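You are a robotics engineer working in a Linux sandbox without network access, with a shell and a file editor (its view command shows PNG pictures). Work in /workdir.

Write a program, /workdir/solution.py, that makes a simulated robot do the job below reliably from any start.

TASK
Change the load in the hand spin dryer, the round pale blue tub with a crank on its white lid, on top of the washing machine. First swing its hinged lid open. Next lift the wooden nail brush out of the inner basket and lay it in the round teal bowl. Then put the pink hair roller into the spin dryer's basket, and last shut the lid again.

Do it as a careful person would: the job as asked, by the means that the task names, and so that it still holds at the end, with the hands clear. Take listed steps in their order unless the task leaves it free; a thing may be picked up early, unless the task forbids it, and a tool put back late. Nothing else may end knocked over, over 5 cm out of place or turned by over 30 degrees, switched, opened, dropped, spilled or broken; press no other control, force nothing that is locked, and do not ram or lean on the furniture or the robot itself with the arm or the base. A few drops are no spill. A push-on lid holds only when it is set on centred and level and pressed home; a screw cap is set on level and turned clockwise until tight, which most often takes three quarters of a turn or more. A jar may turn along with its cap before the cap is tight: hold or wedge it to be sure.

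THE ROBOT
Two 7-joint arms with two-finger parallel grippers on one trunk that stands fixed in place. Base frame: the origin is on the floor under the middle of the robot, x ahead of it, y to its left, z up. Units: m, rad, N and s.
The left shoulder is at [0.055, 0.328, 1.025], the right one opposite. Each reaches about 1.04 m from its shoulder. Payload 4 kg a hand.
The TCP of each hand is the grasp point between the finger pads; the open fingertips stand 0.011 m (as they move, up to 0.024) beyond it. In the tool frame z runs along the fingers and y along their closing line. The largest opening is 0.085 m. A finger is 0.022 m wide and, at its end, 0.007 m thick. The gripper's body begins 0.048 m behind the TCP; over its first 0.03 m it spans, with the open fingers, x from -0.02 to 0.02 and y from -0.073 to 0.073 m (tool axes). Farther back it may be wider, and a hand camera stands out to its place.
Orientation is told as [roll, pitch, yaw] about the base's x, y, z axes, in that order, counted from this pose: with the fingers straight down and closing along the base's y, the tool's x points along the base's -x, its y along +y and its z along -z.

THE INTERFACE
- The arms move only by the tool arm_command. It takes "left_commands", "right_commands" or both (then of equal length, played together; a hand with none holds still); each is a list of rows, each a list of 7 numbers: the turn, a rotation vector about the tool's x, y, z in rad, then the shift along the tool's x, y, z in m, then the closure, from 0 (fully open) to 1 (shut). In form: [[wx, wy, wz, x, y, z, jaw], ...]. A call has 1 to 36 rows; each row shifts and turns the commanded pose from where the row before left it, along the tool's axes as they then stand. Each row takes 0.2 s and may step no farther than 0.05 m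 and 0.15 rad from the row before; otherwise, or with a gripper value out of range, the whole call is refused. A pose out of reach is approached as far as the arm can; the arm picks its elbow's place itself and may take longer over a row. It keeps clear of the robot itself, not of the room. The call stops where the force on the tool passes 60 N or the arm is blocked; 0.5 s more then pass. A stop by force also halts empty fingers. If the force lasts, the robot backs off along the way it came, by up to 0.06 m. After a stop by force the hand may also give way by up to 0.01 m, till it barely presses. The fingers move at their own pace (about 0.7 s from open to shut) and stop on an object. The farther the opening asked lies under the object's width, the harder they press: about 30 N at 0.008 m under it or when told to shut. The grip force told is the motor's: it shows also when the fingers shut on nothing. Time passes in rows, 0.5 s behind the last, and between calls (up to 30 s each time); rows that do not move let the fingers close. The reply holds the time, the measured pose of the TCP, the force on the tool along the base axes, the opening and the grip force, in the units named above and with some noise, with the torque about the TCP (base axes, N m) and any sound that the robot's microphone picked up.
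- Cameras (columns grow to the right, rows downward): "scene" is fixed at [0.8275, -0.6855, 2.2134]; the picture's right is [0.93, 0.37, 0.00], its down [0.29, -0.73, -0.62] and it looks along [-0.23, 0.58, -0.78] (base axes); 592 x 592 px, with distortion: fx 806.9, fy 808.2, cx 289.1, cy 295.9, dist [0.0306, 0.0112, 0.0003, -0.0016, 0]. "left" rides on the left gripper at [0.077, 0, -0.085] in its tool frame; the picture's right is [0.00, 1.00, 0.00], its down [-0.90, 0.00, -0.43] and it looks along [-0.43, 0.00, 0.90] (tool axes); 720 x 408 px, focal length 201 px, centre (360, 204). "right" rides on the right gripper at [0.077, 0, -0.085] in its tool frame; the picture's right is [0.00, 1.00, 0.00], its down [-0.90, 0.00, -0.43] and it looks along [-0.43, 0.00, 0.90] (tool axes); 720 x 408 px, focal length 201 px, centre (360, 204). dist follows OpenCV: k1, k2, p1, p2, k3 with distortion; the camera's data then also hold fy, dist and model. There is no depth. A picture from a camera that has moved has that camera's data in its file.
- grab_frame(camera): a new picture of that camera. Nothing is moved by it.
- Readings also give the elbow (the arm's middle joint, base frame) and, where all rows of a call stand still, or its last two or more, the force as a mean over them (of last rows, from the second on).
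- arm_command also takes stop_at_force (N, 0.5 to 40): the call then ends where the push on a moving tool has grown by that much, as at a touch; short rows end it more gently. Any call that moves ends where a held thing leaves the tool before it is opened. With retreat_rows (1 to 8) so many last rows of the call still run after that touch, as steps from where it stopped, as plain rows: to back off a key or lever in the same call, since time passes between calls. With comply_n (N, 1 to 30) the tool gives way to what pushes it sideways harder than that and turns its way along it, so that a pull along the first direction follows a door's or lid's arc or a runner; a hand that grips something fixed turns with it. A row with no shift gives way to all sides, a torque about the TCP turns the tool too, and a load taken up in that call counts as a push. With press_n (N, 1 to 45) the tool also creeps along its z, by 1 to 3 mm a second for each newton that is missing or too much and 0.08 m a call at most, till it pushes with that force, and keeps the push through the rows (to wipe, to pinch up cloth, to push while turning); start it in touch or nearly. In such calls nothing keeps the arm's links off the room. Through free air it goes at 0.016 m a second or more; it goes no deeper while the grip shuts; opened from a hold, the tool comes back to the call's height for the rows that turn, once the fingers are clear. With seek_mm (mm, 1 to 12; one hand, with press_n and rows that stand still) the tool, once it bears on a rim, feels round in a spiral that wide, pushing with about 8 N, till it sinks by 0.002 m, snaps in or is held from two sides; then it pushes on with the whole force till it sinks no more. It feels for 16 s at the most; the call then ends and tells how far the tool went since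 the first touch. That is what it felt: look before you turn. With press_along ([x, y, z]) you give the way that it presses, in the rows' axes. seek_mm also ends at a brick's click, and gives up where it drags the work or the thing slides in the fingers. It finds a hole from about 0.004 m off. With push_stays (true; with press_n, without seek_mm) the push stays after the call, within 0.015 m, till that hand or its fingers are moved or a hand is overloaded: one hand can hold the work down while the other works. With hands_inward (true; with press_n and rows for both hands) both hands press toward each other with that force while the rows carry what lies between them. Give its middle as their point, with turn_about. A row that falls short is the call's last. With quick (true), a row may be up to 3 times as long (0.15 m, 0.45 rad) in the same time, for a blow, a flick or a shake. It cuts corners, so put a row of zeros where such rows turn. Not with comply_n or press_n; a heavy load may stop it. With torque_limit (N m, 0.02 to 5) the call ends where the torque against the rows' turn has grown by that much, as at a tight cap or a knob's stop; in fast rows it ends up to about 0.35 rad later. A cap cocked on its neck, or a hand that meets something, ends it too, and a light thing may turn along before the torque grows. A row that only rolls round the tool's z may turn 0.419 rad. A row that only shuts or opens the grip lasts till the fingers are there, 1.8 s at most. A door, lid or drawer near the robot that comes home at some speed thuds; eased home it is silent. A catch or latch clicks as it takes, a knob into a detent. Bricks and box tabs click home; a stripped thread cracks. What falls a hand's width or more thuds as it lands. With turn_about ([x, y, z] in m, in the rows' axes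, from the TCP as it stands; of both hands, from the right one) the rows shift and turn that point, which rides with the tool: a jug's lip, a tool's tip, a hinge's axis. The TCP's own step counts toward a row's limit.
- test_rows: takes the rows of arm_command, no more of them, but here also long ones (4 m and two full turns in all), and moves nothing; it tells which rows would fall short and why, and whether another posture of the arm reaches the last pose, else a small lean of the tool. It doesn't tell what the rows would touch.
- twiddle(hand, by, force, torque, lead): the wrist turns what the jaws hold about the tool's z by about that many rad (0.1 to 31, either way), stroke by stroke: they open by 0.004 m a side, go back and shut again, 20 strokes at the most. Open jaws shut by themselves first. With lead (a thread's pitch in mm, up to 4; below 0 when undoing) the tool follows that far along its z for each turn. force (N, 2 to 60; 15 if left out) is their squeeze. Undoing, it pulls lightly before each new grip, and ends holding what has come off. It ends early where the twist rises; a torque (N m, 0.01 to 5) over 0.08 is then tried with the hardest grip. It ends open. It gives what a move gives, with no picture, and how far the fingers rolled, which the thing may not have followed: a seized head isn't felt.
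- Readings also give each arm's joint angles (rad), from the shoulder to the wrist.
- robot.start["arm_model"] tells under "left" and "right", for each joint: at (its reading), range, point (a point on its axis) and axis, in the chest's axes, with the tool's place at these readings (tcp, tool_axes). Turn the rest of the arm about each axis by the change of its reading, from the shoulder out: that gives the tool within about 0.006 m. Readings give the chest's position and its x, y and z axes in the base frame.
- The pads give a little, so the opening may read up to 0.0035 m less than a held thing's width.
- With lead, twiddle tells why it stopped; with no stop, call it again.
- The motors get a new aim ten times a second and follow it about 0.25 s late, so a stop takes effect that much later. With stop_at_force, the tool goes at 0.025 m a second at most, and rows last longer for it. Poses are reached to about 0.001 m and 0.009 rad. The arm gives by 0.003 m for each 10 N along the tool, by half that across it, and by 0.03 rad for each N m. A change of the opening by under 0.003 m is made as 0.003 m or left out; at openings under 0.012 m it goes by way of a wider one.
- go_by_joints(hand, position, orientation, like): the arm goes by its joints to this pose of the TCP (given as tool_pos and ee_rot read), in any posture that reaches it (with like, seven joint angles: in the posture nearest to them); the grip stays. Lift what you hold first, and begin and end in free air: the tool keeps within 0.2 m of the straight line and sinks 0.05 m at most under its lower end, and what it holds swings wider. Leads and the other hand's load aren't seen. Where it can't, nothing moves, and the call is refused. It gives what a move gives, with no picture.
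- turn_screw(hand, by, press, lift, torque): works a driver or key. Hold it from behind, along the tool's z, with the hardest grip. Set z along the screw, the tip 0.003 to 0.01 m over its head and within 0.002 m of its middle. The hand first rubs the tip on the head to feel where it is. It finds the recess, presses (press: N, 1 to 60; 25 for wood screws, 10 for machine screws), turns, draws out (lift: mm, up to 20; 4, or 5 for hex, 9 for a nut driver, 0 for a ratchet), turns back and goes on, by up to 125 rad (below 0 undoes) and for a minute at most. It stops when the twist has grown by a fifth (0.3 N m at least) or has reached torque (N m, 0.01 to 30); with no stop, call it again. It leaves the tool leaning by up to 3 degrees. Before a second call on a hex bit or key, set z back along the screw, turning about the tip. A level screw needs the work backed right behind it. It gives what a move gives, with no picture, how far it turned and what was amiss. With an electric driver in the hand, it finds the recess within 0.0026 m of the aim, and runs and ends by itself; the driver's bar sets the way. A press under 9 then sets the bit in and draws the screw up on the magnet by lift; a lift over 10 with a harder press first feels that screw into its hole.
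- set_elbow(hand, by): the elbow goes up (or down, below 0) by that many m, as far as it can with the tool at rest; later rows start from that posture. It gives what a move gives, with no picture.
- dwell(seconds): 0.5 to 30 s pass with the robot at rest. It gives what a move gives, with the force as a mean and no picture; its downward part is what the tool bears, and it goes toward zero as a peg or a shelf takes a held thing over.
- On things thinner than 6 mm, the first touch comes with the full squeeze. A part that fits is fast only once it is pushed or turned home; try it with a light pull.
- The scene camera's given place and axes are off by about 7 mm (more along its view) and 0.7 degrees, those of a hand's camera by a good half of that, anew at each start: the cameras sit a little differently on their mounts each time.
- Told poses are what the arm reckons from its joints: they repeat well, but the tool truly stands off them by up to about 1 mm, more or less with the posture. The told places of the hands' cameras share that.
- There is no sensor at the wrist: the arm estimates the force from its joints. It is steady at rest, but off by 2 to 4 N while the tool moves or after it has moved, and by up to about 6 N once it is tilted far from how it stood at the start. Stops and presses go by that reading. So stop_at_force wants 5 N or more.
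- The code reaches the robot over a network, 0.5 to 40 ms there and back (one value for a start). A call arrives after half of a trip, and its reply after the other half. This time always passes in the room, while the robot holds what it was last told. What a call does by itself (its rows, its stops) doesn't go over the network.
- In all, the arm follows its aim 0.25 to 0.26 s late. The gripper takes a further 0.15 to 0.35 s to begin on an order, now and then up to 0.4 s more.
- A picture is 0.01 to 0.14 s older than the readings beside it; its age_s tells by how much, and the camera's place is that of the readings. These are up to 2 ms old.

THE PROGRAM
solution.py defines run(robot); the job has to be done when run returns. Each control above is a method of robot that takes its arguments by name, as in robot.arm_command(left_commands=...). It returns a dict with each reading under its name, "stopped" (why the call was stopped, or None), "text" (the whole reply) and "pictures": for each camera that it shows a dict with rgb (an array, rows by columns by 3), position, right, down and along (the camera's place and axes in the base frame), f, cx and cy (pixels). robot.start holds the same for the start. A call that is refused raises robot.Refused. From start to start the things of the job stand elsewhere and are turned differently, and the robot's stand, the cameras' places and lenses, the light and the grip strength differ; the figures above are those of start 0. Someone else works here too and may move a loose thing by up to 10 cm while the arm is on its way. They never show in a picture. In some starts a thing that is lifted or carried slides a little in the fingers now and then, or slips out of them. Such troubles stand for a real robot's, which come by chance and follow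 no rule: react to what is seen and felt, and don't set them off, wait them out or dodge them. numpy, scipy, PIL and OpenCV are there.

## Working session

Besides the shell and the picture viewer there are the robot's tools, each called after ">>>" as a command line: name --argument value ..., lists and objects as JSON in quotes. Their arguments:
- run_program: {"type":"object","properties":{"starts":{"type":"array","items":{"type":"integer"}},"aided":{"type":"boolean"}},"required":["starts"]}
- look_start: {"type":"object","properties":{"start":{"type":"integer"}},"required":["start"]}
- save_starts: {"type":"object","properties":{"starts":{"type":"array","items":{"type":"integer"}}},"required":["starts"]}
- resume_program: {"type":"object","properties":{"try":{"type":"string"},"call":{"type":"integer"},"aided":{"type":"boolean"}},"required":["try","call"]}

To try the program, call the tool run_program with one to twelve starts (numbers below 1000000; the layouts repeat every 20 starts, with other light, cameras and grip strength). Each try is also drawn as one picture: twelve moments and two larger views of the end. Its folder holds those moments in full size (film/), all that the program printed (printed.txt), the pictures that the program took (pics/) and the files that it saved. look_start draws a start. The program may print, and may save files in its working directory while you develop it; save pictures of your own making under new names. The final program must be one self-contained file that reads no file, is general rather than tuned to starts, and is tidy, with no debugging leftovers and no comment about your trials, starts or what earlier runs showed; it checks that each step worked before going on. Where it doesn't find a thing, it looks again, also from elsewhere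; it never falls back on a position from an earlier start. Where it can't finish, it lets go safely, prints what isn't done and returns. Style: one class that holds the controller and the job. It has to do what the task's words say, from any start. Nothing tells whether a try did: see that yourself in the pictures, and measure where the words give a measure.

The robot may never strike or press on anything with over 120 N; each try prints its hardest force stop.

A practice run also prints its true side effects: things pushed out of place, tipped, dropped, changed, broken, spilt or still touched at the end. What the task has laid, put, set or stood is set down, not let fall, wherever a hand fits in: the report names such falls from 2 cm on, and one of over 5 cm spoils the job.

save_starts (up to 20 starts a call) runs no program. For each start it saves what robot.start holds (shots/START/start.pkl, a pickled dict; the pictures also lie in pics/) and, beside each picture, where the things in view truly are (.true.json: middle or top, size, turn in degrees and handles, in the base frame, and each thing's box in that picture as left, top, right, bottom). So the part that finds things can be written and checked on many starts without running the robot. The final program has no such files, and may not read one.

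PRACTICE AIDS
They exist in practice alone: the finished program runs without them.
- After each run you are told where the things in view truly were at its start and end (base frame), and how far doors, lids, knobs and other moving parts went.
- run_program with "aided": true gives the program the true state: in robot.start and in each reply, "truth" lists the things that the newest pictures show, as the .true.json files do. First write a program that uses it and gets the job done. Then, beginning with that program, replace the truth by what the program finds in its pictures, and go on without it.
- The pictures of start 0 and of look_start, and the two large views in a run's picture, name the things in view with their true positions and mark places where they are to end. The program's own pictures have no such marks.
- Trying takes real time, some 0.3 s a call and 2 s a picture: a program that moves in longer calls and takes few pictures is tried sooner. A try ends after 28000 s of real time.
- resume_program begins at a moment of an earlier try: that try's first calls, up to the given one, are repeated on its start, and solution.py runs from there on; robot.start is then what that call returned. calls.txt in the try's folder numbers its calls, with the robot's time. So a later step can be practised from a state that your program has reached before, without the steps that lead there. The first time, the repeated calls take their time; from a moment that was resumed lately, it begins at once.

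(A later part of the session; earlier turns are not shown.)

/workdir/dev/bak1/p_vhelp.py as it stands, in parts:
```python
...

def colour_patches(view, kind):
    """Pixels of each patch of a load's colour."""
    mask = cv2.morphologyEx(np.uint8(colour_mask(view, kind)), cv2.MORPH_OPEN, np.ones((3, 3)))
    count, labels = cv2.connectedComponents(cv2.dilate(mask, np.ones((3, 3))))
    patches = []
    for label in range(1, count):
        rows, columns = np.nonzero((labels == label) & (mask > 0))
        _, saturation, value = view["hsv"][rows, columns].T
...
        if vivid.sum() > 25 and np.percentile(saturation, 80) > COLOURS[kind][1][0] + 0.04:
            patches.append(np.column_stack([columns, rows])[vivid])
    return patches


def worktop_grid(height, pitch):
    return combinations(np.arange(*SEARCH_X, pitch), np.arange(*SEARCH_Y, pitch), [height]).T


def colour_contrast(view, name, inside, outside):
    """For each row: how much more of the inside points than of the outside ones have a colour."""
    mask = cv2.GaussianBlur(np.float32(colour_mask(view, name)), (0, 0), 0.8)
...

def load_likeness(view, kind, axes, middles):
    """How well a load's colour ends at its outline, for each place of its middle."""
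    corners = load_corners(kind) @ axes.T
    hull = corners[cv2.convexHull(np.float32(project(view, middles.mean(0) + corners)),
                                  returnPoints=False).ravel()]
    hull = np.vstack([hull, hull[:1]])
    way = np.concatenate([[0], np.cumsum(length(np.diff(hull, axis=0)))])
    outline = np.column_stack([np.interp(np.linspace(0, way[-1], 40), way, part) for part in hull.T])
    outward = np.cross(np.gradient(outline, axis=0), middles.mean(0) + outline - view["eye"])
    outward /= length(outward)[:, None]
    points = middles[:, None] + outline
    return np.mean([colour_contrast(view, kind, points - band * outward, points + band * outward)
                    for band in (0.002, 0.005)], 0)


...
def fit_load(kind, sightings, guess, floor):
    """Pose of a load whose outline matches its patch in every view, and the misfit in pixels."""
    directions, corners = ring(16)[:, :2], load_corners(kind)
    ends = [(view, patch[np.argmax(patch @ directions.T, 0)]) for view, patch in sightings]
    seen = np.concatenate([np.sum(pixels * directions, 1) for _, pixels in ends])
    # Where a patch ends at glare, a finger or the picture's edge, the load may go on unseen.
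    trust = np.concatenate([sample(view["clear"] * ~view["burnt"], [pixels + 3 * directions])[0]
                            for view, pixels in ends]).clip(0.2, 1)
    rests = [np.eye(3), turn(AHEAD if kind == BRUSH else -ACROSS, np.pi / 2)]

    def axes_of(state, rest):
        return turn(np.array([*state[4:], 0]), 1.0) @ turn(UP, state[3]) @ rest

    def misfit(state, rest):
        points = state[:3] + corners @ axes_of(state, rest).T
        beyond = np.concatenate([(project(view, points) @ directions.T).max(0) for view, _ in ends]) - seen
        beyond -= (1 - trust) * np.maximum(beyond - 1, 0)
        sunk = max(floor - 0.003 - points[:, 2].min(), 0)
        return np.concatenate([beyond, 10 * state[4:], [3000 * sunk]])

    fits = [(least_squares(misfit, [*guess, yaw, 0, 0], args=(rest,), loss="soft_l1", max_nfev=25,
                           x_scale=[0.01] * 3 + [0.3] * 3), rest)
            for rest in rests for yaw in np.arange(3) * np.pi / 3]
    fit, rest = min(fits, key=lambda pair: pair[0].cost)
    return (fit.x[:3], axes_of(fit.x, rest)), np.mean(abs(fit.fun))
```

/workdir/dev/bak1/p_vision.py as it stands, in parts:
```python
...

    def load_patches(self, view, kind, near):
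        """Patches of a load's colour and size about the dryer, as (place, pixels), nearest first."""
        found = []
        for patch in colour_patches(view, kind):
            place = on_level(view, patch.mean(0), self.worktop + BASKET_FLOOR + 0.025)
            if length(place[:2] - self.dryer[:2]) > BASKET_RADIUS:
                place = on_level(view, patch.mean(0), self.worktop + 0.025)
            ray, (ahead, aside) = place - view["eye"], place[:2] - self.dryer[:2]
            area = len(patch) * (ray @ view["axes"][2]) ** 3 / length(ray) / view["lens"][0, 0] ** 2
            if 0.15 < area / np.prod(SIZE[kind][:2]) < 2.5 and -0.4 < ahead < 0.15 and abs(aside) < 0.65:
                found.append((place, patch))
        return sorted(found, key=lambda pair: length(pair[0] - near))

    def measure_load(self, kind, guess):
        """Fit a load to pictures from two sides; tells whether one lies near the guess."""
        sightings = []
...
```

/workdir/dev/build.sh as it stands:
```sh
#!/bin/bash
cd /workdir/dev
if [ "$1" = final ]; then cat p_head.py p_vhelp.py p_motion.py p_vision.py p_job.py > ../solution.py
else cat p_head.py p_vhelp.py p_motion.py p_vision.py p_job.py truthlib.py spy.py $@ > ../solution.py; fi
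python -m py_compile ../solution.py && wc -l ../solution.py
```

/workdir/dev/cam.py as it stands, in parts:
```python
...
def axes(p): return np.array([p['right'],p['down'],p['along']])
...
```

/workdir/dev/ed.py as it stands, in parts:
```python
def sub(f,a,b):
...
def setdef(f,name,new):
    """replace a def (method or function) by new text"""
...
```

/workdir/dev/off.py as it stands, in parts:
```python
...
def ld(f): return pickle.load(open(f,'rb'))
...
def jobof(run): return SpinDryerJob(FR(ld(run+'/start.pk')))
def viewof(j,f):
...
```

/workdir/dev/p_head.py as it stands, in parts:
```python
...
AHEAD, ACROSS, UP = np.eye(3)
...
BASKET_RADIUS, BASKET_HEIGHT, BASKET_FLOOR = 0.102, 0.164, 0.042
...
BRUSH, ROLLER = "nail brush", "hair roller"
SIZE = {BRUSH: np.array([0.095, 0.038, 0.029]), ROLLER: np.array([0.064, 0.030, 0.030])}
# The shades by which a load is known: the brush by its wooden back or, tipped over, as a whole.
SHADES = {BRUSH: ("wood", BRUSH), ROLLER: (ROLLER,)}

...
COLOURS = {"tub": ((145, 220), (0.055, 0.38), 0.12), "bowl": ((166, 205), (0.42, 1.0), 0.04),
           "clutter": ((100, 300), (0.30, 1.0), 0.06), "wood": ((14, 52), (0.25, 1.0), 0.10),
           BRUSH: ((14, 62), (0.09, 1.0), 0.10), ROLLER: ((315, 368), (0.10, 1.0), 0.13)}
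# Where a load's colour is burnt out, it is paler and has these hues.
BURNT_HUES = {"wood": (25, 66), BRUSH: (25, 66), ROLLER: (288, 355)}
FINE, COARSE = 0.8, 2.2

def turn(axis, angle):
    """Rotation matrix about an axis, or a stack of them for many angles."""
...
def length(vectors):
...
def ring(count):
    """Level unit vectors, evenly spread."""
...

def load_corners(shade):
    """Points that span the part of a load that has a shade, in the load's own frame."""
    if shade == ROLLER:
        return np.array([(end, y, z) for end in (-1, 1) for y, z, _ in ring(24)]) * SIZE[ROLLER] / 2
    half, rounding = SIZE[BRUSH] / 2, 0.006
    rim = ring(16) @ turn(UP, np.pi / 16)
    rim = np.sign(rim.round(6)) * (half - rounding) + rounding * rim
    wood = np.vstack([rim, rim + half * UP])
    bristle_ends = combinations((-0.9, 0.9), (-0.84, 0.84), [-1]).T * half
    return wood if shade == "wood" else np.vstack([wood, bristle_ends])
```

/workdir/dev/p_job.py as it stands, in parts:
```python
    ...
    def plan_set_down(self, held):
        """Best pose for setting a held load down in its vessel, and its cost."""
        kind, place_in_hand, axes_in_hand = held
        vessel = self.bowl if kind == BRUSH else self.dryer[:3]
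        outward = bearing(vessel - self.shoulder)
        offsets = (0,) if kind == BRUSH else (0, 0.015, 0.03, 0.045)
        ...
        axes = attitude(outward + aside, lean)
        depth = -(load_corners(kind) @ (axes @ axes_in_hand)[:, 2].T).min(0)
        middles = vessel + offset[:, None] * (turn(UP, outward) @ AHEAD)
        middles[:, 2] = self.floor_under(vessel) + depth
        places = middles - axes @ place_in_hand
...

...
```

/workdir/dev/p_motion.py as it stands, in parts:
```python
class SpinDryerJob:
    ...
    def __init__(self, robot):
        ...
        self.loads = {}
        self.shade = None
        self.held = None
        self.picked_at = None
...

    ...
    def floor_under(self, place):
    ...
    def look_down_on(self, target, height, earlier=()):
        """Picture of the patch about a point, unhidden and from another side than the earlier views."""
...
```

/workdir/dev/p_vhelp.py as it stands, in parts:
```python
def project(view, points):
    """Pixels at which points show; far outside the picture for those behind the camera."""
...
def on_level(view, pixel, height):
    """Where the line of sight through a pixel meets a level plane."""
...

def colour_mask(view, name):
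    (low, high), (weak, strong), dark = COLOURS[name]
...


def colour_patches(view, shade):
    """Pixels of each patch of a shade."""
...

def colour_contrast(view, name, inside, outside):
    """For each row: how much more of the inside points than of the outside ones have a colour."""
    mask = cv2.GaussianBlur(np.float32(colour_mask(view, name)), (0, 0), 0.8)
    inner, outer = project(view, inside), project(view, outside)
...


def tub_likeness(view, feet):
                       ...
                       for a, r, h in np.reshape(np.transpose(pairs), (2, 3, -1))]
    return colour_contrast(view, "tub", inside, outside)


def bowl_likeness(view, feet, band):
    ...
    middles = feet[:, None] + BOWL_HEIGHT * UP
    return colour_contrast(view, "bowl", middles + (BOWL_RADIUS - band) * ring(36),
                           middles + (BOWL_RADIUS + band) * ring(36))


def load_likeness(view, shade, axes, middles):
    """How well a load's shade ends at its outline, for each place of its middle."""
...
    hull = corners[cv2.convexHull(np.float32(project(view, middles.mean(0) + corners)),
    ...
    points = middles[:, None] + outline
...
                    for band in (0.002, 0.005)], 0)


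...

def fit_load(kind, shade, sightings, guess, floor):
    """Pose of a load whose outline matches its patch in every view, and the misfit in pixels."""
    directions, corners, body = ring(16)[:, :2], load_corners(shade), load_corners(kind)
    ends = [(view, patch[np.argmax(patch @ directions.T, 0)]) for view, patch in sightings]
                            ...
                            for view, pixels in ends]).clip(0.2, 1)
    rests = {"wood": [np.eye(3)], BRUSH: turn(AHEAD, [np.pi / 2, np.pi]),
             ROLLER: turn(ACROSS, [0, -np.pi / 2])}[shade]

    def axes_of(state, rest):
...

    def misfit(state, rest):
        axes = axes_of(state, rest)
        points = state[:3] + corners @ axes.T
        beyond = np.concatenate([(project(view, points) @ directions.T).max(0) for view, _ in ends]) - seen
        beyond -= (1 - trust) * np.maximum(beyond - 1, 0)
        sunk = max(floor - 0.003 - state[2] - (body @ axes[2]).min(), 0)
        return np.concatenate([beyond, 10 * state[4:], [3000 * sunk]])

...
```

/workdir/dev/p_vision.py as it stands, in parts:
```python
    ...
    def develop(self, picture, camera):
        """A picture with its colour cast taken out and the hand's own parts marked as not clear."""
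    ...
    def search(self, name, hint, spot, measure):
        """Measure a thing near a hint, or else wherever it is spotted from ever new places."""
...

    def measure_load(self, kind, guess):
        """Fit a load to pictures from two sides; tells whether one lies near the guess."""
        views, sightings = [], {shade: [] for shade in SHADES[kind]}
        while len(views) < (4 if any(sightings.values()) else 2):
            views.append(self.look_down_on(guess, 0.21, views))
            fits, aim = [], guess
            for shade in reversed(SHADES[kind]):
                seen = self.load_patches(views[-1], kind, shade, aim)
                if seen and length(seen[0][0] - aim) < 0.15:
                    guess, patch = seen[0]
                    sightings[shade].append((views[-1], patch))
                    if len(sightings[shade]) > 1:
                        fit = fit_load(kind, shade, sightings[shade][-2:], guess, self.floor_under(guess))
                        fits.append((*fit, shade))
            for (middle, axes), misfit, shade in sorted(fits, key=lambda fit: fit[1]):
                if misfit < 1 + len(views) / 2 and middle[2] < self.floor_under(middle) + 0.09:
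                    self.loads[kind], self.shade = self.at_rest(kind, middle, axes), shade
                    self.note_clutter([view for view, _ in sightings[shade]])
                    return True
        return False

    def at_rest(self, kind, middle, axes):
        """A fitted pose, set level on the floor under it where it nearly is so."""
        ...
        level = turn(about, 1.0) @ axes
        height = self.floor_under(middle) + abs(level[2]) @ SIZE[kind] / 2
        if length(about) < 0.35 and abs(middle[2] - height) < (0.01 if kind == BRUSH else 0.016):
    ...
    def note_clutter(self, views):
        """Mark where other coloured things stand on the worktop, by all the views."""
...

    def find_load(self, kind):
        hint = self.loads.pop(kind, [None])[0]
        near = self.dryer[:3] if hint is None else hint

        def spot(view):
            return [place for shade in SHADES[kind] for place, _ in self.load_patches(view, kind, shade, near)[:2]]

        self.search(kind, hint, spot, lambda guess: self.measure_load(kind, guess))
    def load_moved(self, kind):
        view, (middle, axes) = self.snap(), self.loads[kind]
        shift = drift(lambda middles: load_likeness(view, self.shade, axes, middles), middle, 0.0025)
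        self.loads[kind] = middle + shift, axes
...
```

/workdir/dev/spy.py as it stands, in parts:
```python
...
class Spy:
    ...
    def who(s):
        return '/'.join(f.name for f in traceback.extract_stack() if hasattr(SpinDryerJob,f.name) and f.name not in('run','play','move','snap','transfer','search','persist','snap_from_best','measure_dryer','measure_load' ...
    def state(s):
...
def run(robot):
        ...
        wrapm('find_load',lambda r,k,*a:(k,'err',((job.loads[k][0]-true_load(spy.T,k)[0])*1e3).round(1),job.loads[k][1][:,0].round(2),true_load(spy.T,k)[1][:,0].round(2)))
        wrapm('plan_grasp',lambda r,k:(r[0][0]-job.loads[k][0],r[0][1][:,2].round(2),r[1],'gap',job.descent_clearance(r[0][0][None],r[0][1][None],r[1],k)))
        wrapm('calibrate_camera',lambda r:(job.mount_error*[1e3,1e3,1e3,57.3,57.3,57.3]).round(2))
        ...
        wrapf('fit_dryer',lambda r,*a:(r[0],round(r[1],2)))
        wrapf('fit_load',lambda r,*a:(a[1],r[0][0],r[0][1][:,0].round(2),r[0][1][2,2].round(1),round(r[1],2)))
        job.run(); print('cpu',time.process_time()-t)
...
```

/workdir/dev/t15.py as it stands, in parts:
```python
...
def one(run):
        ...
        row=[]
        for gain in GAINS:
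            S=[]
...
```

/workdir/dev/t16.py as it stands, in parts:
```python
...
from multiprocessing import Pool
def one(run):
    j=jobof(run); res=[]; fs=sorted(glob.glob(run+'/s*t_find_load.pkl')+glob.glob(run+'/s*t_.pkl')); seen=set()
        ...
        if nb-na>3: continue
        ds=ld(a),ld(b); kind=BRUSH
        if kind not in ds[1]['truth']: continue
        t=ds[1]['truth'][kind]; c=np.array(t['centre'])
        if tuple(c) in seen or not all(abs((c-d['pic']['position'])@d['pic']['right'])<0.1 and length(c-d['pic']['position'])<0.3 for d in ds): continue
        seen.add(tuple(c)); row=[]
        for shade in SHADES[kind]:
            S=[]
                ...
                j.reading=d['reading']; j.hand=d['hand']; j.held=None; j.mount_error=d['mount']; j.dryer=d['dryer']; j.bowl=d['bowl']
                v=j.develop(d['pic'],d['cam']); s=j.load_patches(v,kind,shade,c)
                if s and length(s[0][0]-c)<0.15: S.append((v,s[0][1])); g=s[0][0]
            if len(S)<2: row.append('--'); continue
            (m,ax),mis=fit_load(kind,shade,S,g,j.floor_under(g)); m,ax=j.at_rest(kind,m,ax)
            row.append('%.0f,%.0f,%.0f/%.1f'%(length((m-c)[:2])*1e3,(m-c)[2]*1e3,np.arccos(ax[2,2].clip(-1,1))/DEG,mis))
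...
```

View /workdir/dev/m.png

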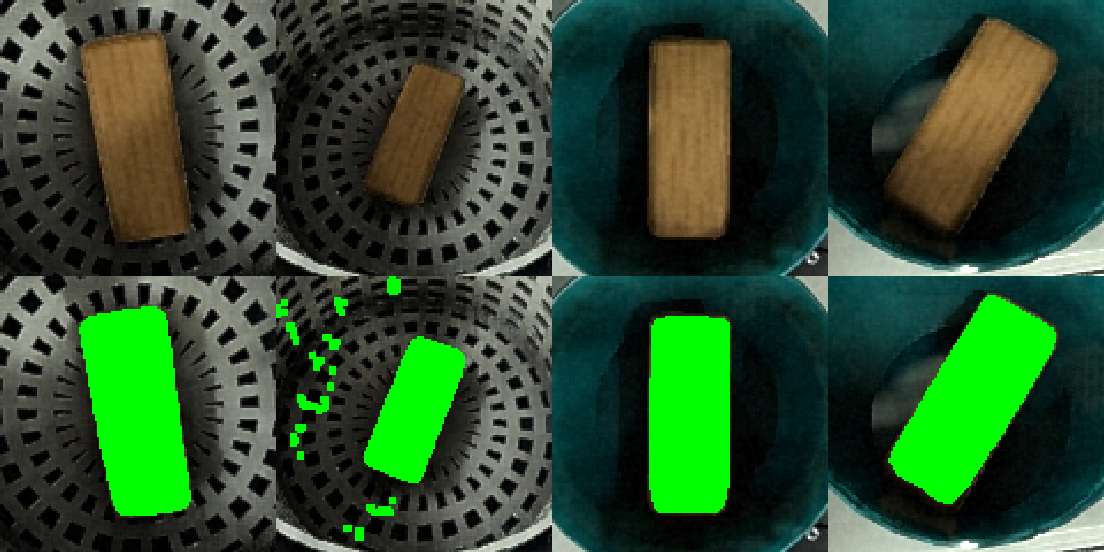

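```bash
cd /workdir; python - <<'EOF'
exec(open('dev/ed.py').read())
setdef(H,'load_corners','''
def lit_corners(kind, axes):
    """Points that span the well-lit part of a load, from its middle: of the brush, only the top face."""
    half = SIZE[kind] / 2
    if kind == ROLLER:
        return np.array([(end, y, z) for end in (-1, 1) for y, z, _ in ring(24)]) * half @ axes.T
    order = [0, 1, 2] if abs(axes[2, 2]) > abs(axes[2, 1]) else [0, 2, 1]
    rim = ring(16) @ turn(UP, np.pi / 16)
    face = np.sign(rim.round(6)) * (half[order] - 0.008) + 0.0065 * rim
    return (face + np.sign(axes[2, order[2]]) * half[order] * UP) @ axes.T[order]


def half_height(kind, axes):
    """How far a load that is turned so reaches below its middle."""
    along, across, up = np.moveaxis(abs(axes[..., 2, :]) * SIZE[kind] / 2, -1, 0)
    return along + (np.hypot(across, up) if kind == ROLLER else across + up)
''')
sub(H,"""# The shades by which a load is known: the brush by its wooden back or, tipped over, as a whole.
SHADES = {BRUSH: ("wood", BRUSH), ROLLER: (ROLLER,)}""","""SHADES = {BRUSH: ("wood", "bristles"), ROLLER: ("pink",)}""")
sub(H,"BRUSH: ((14, 62), (0.09, 1.0), 0.10), ROLLER: (","\"bristles\": ((14, 62), (0.09, 1.0), 0.10), \"pink\": (")
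sub(H,"BRUSH: (25, 66), ROLLER: (288","\"bristles\": (25, 66), \"pink\": (288")
sub(P,"def load_likeness(view, shade, axes","def load_likeness(view, kind, shade, axes")
sub(P,"corners = load_corners(shade) @ axes.T","corners = lit_corners(kind, axes)")
s=open(V).read().replace("load_likeness(view, self.shade","load_likeness(view, kind, self.shade").replace("fit_load(kind, shade, ","fit_load(kind, "); open(V,'w').write(s)
sub(P,"def fit_load(kind, shade, ","def fit_load(kind, ")
sub(P,"directions, corners, body = ring(16)[:, :2], load_corners(shade), load_corners(kind)","directions = ring(16)[:, :2]")
sub(P,"""    rests = {"wood": [np.eye(3)], BRUSH: turn(AHEAD, [np.pi / 2, np.pi]),
             ROLLER: turn(ACROSS, [0, -np.pi / 2])}[shade]
""","    rests = [np.eye(3), turn(AHEAD if kind == BRUSH else -ACROSS, np.pi / 2)]\n")
sub(P,"points = state[:3] + corners @ axes.T","points = state[:3] + lit_corners(kind, axes)")
sub(P,"floor - 0.003 - state[2] - (body @ axes[2]).min()","floor + half_height(kind, axes) - 0.004 - state[2]")
sub(V,"abs(level[2]) @ SIZE[kind] / 2","half_height(kind, level)")
sub(J,"        depth = -(load_corners(kind) @ (axes @ axes_in_hand)[:, 2].T).min(0)\n","")
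sub(J,"self.floor_under(vessel) + depth","self.floor_under(vessel) + half_height(kind, axes @ axes_in_hand)")
sub('dev/t16.py',"fit_load(kind,shade,","fit_load(kind,"); sub('dev/t16.py',"<0.3 for","<0.33 for")
EOF
grep -n load_corners dev/p_[hvmj]*.py; dev/build.sh; OMP_NUM_THREADS=1 python dev/t16.py '01[1245]_start*'
```

```text
1271 ../solution.py
011_start2 t0 1,1,0/0.6 2,16,19/8.6 | t0 0,1,0/0.5 1,12,19/8.9 | t0 0,1,0/0.5 0,21,24/7.9 | t0 1,2,0/0.3 1,2,0/0.3
011_start8 t0 1,-1,0/0.5 1,-1,0/0.5 | t0 1,0,0/0.7 1,0,0/0.6
012_start2 t0 0,1,0/0.7 2,13,17/8.5 | t77 6,0,90/1.4 12,36,23/14.0 | t90 7,1,90/3.1 2,1,90/0.7
012_start20 t0 1,1,0/0.8 1,1,0/0.8 | t0 2,1,0/0.5 2,1,0/0.6 | t0 1,2,0/0.5 1,2,0/0.5
012_start25 t0 0,-0,0/0.6 0,-0,0/0.6 | t0 0,1,0/0.3 0,1,0/0.3
012_start27 t0 1,1,0/0.8 -- | t0 0,2,0/0.3 0,2,0/0.3
014_start2 t0 1,1,0/0.6 2,17,20/8.4 | t0 1,2,0/0.6 0,2,0/0.6
014_start21 t0 1,2,0/0.9 1,2,0/1.2 | t0 0,3,0/0.4 0,3,0/0.4
014_start22 t0 3,1,0/0.5 3,1,0/0.5 | t0 2,2,0/0.2 2,2,0/0.2
014_start23 t0 1,3,0/0.9 2,3,0/1.0 | t0 1,4,0/0.5 1,4,0/0.5
014_start24 t0 3,3,0/0.8 3,3,0/0.9 | t0 3,4,0/0.6 3,4,0/0.6
014_start26 t0 1,1,0/0.7 1,1,0/0.7 | t0 1,2,0/0.4 1,2,0/0.4
014_start28 t0 1,-1,0/0.6 1,-1,0/0.6 | t0 2,-0,0/0.4 2,-0,0/0.4
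014_start29 t0 1,-1,0/0.7 1,-1,0/0.7 | t0 1,-0,0/0.5 1,-0,0/0.5
015_start40 t0 1,0,0/0.9 21,40,15/11.5 | t0 1,1,0/0.3 1,1,0/0.3
015_start42 t0 1,-1,0/0.6 1,-1,0/0.7 | t0 1,-1,0/0.4 1,-1,0/0.4 | t0 2,-1,0/0.5 2,-1,0/0.5 | t0 2,-0,0/0.5 2,-0,0/0.5
015_start43 t0 1,-2,0/1.0 -- | t0 1,-1,0/0.4 1,-1,0/0.4
015_start45 t0 1,3,0/0.8 1,3,0/8.0 | t0 1,4,0/0.4 1,4,0/0.4
015_start47 t0 2,0,0/1.0 2,0,0/1.0 | t0 1,0,0/0.4 0,0,0/0.4 | t0 1,1,0/0.4 1,1,0/0.4
015_start48 t0 4,-4,0/0.5 3,-4,0/5.2 | t180 2,-4,0/2.5 1,29,38/7.0 | t177 -- 5,-5,0/0.9
```

```bash
cd /workdir; cat > dev/t18.py <<'EOF'
exec(open('dev/off.py').read())
cols=[]
for run,n in (('012_start2',47),('012_start2',49),('015_start48',48),('015_start48',50),('015_start48',52),('012_start27',28),('015_start40',30),('015_start43',30)):
    j=jobof('runs/'+run); f=glob.glob(f'runs/{run}/s{n:03d}*') or sorted(glob.glob(f'runs/{run}/s*find_load*'))[1:]; f=f[0]; v,T=viewof(j,f); d=ld(f)
    c=project(v,np.array(T[BRUSH]['centre'])).astype(int); im=np.ascontiguousarray(d['pic']['rgb']); t=[im]
    for w in (0.09,0.13,0.18,0.25):
        COLOURS['x']=((14,62),(w,1),0.1); m=im.copy()
        for p in colour_patches(v,'x'): m[p[:,1],p[:,0]]=(0,255,0)
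        t.append(m)
    cols.append(np.vstack([cv2.resize(np.pad(a,((60,60),(60,60),(0,0)))[c[1]:c[1]+120,c[0]:c[0]+120],None,fx=1.3,fy=1.3) for a in t]))
Image.fromarray(np.hstack(cols)).save('dev/m.png')
EOF
python dev/t18.py
```

```text
(no output)
```

View /workdir/dev/m.png

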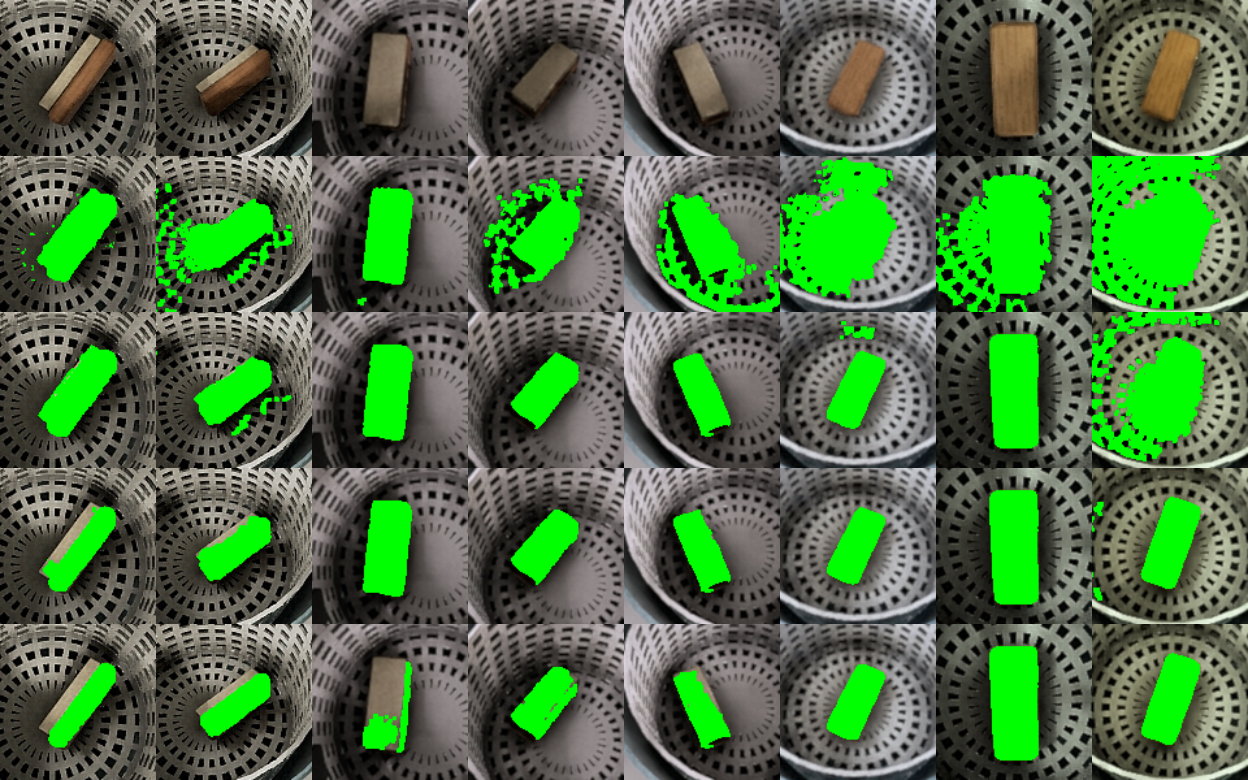

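```bash
cd /workdir; python - <<'EOF'
exec(open('dev/ed.py').read())
s=open(H).read(); a,b=s.index('SHADES ='),s.index('FINE, COARSE')
open(H,'w').write(s[:a]+'''
# Range of hue (degrees), range of saturation and least brightness.
COLOURS = {"tub": ((145, 220), (0.055, 0.38), 0.12), "bowl": ((166, 205), (0.42, 1.0), 0.04),
           "clutter": ((100, 300), (0.30, 1.0), 0.06),
           BRUSH: ((14, 60), (0.09, 1.0), 0.10), ROLLER: ((315, 368), (0.10, 1.0), 0.13)}
# A load is cut out with each of these factors on its least saturation.
STRICTNESS = (1.0, 1.4, 2.0, 2.8)
# Where a load's colour is burnt out, it is paler and has these hues.
BURNT_HUES = {BRUSH: (25, 66), ROLLER: (288, 355)}
# Two blurs (pixels).
'''+s[b:])
setdef(P,'colour_mask','''
def colour_mask(view, name, strictness=1.0):
    (low, high), (weak, strong), dark = COLOURS[name]
    hue, saturation, value = np.moveaxis(view["hsv"], -1, 0)
    weak *= strictness
    mask = ((hue - low) % 360 < high - low) & (saturation > weak) & (saturation <= strong) & (value > dark)
    low, high = BURNT_HUES.get(name, (0, 0))
    return mask | (view["burnt"] & (low < hue) & (hue < high) & (saturation > weak / 2))
''')
setdef(P,'colour_patches','''
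def colour_patches(view, kind):
    """Pixels of the patches of a load's colour at each strictness, large and solid ones first."""
    patches = []
    for strictness in STRICTNESS:
        mask = cv2.morphologyEx(np.uint8(colour_mask(view, kind, strictness)), cv2.MORPH_OPEN, np.ones((3, 3)))
        labels = cv2.connectedComponents(cv2.dilate(mask, np.ones((3, 3))))[1] * mask
        for label in np.flatnonzero(np.bincount(labels.ravel())[1:] > 25) + 1:
            rows, columns = np.nonzero(labels == label)
            _, saturation, value = view["hsv"][rows, columns].T
            vivid = (saturation * value > 0.4 * np.median(saturation * value)) | view["burnt"][rows, columns]
            if np.percentile(saturation, 80) > COLOURS[kind][1][0] + 0.02:
                patches.append(np.int32(np.column_stack([columns, rows])[vivid]))

    def merit(patch):
        hull = cv2.convexHull(patch)
        return len(patch) * (len(patch) / (cv2.contourArea(hull) + cv2.arcLength(hull, True) / 2)) ** 5

    return sorted(patches, key=merit, reverse=True)
''')
sub(P,"def colour_contrast(view, name, inside, outside):","def colour_contrast(view, mask, inside, outside):")
sub(P,"the outside ones have a colour.","the outside ones lie in a mask.")
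sub(P,"np.float32(colour_mask(view, name)), (0, 0), 0.8)","np.float32(mask), (0, 0), FINE)")
sub(P,'colour_contrast(view, "tub", inside','colour_contrast(view, colour_mask(view, "tub"), inside')
sub(P,'colour_contrast(view, "bowl", middles','colour_contrast(view, colour_mask(view, "bowl"), middles')
sub(P,"def load_likeness(view, kind, shade, axes","def load_likeness(view, kind, axes")
sub(P,"load's shade","load's colour")
sub(P,"""    return np.mean([colour_contrast(view, shade, points - band * outward, points + band * outward)
                    for band in (0.002, 0.005)], 0)""","""    masks = [colour_mask(view, kind, strictness) for strictness in STRICTNESS]
    return np.mean([[colour_contrast(view, mask, points - band * outward, points + band * outward)
                     for mask in masks] for band in (0.002, 0.005)], 0).max(0)""")
s=open(V).read().replace("kind, self.shade, axes","kind, axes"); open(V,'w').write(s)
sub(M,"        self.shade = None\n","")
setdef(V,'load_patches','''
    def load_patches(self, view, kind, near):
        """Patches of a load's colour and size about the dryer, as (place, pixels), nearest first."""
        found = []
        for patch in colour_patches(view, kind):
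            place = on_level(view, patch.mean(0), self.worktop + BASKET_FLOOR + 0.025)
            if length(place[:2] - self.dryer[:2]) > BASKET_RADIUS:
                place = on_level(view, patch.mean(0), self.worktop + 0.025)
            ray, (ahead, aside) = place - view["eye"], place[:2] - self.dryer[:2]
            area = len(patch) * (ray @ view["axes"][2]) ** 3 / length(ray) / view["lens"][0, 0] ** 2
            if (0.15 < area / np.prod(SIZE[kind][:2]) < 1.8 and -0.4 < ahead < 0.11 and abs(aside) < 0.65
                    and all(length(place - other) > 0.08 for other, _ in found)):
                found.append((place, patch))
        return sorted(found, key=lambda pair: length(pair[0] - near))
''')
setdef(V,'measure_load','''
    def measure_load(self, kind, guess):
        """Fit a load to pictures from two sides; tells whether one lies near the guess."""
        views, sightings = [], []
        while len(views) < (4 if sightings else 2):
            views.append(self.look_down_on(guess, 0.21, views))
            seen = self.load_patches(views[-1], kind, guess)
            if not seen or length(seen[0][0] - guess) > 0.15:
                continue
            guess, patch = seen[0]
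            for other in sightings:
                pair = other, (views[-1], patch)
                (middle, axes), misfit = fit_load(kind, pair, guess, self.floor_under(guess))
                if misfit < 0.8 * len(views) and middle[2] < self.floor_under(middle) + 0.09:
                    self.loads[kind] = self.at_rest(kind, middle, axes)
                    self.note_clutter([view for view, _ in pair])
                    return True
            sightings.append((views[-1], patch))
        return False
''')
setdef(V,'find_load','''
    def find_load(self, kind):
        hint = self.loads.pop(kind, [None])[0]
        near = self.dryer[:3] if hint is None else hint
        self.search(kind, hint, lambda view: [place for place, _ in self.load_patches(view, kind, near)[:2]],
                    lambda guess: self.measure_load(kind, guess))
''')
sub('dev/spy.py',"(a[1],r[0][0]","(r[0][0]")
s=open('dev/t16.py').read()
s=s.replace("for shade in SHADES[kind]:","for gain in GAINS:").replace("kind,shade,c","kind,c").replace("kind=BRUSH","kind=KIND").replace("v=j.develop(d['pic'],d['cam'])","v=j.develop({**d['pic'],'rgb':np.uint8(np.clip(d['pic']['rgb']*gain,0,255))},d['cam'])").replace("def one(run)","KIND=ROLLER if sys.argv[2]=='R' else BRUSH; GAINS=[float(x) for x in sys.argv[3].split(',')]\ndef one(run)")
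open('dev/t16.py','w').write(s)
EOF
dev/build.sh; OMP_NUM_THREADS=1 python dev/t16.py '01[1245]_start*' B 1;  OMP_NUM_THREADS=1 python dev/t16.py '01[45]_start*' R 1
```

```text
1276 ../solution.py
011_start2 t0 1,1,0/0.5 | t0 0,1,0/0.5 | t0 1,1,0/0.6 | t0 1,2,0/0.3
011_start8 t0 1,-1,0/0.5 | t0 1,0,0/0.6
012_start2 t0 0,1,0/0.7 | t77 3,-4,0/0.9 | t90 2,1,90/0.7
012_start20 t0 1,1,0/0.8 | t0 2,1,0/0.5 | t0 1,2,0/0.5
012_start25 t0 0,-0,0/0.6 | t0 0,1,0/0.3
012_start27 t0 1,1,0/1.0 | t0 0,2,0/0.3
014_start2 t0 1,1,0/0.7 | t0 1,2,0/0.6
014_start21 t0 1,2,0/1.2 | t0 0,3,0/0.4
014_start22 t0 3,1,0/0.5 | t0 2,2,0/0.2
014_start23 t0 2,3,0/1.0 | t0 1,4,0/0.5
014_start24 t0 3,3,0/0.9 | t0 3,4,0/0.6
014_start26 t0 1,1,0/0.7 | t0 1,2,0/0.4
014_start28 t0 1,-1,0/0.6 | t0 2,-0,0/0.4
014_start29 t0 1,-1,0/0.7 | t0 1,-0,0/0.5
015_start40 t0 1,0,0/1.0 | t0 1,1,0/0.3
015_start42 t0 1,-1,0/0.7 | t0 1,-1,0/0.4 | t0 2,-1,0/0.5 | t0 2,-0,0/0.5
015_start43 t0 1,-2,0/1.0 | t0 1,-1,0/0.4
015_start45 t0 1,3,0/0.9 | t0 1,4,0/0.4
015_start47 t0 2,0,0/1.0 | t0 0,0,0/0.4 | t0 1,1,0/0.4
015_start48 t0 3,-4,0/0.5 | t180 3,-4,0/0.9 | t177 5,-5,0/1.0
014_start2 t0 0,0,90/0.6 | t0 1,0,90/0.5
014_start21 t0 1,1,90/0.5 | t0 2,1,90/0.8
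014_start22 t0 3,0,90/0.4 | t0 1,0,90/0.5
014_start23 t0 -- | t0 2,2,90/0.7
014_start24 t0 -- | t0 1,3,90/0.6
014_start26 t0 1,2,90/0.3 | t0 1,2,90/0.5
014_start28 t0 1,-1,90/0.6 | t0 2,-1,90/0.5
014_start29 t0 1,-2,90/0.8 | t0 1,-2,90/0.6
015_start40 t0 --
015_start42 t0 1,-1,90/0.5 | t0 1,-1,90/0.7
015_start43 t0 -- | t0 2,-1,90/0.8
015_start45 t0 1,2,90/0.5 | t0 2,2,90/0.7
015_start47 t0 2,-0,90/0.4
015_start48 
```

```bash
cd /workdir && ls dev runs | head -100 && wc -l dev/p_*.py && cat dev/build.sh
```

```text
dev:
bak1
base.py
build.sh
cam.py
e1.py
e2.py
e3.py
e4.py
ed.py
grid.py
lg.sh
m.png
m0.png
m1.png
m2.png
mont.py
mount.pk
mount6.pk
off.py
p_head.py
p_job.py
p_motion.py
p_truth.py
p_vhelp.py
p_vision.py
rep.py
spy.py
summ.py
t1.py
t10.py
t11.py
t12.py
t13.py
t14.py
t15.py
t16.py
t17.py
t18.py
t2.py
t3.py
t4.py
t5.py
t6.py
t7.py
t8.py
t9.py
truthlib.py
wind.py
x_slow.py
x_wall.py

runs:
002_start3
003_start3
004_start0
004_start3
004_start8
005_start9
006_start9
007_start0
008_start0
008_start1
008_start2
008_start3
008_start4
008_start5
008_start6
008_start7
008_start8
008_start9
009_start2
009_start8
010_start8
011_start2
011_start8
012_start2
012_start20
012_start25
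012_start27
013_start25
014_start2
014_start21
014_start22
014_start23
014_start24
014_start26
014_start28
014_start29
015_start40
015_start42
015_start43
015_start45
015_start47
015_start48
  161 dev/p_head.py
  302 dev/p_job.py
  289 dev/p_motion.py
   37 dev/p_truth.py
  242 dev/p_vhelp.py
  211 dev/p_vision.py
 1242 total
#!/bin/bash
cd /workdir/dev
if [ "$1" = final ]; then cat p_head.py p_vhelp.py p_motion.py p_vision.py p_job.py > ../solution.py
else cat p_head.py p_vhelp.py p_motion.py p_vision.py p_job.py truthlib.py spy.py $@ > ../solution.py; fi
python -m py_compile ../solution.py && wc -l ../solution.py
```

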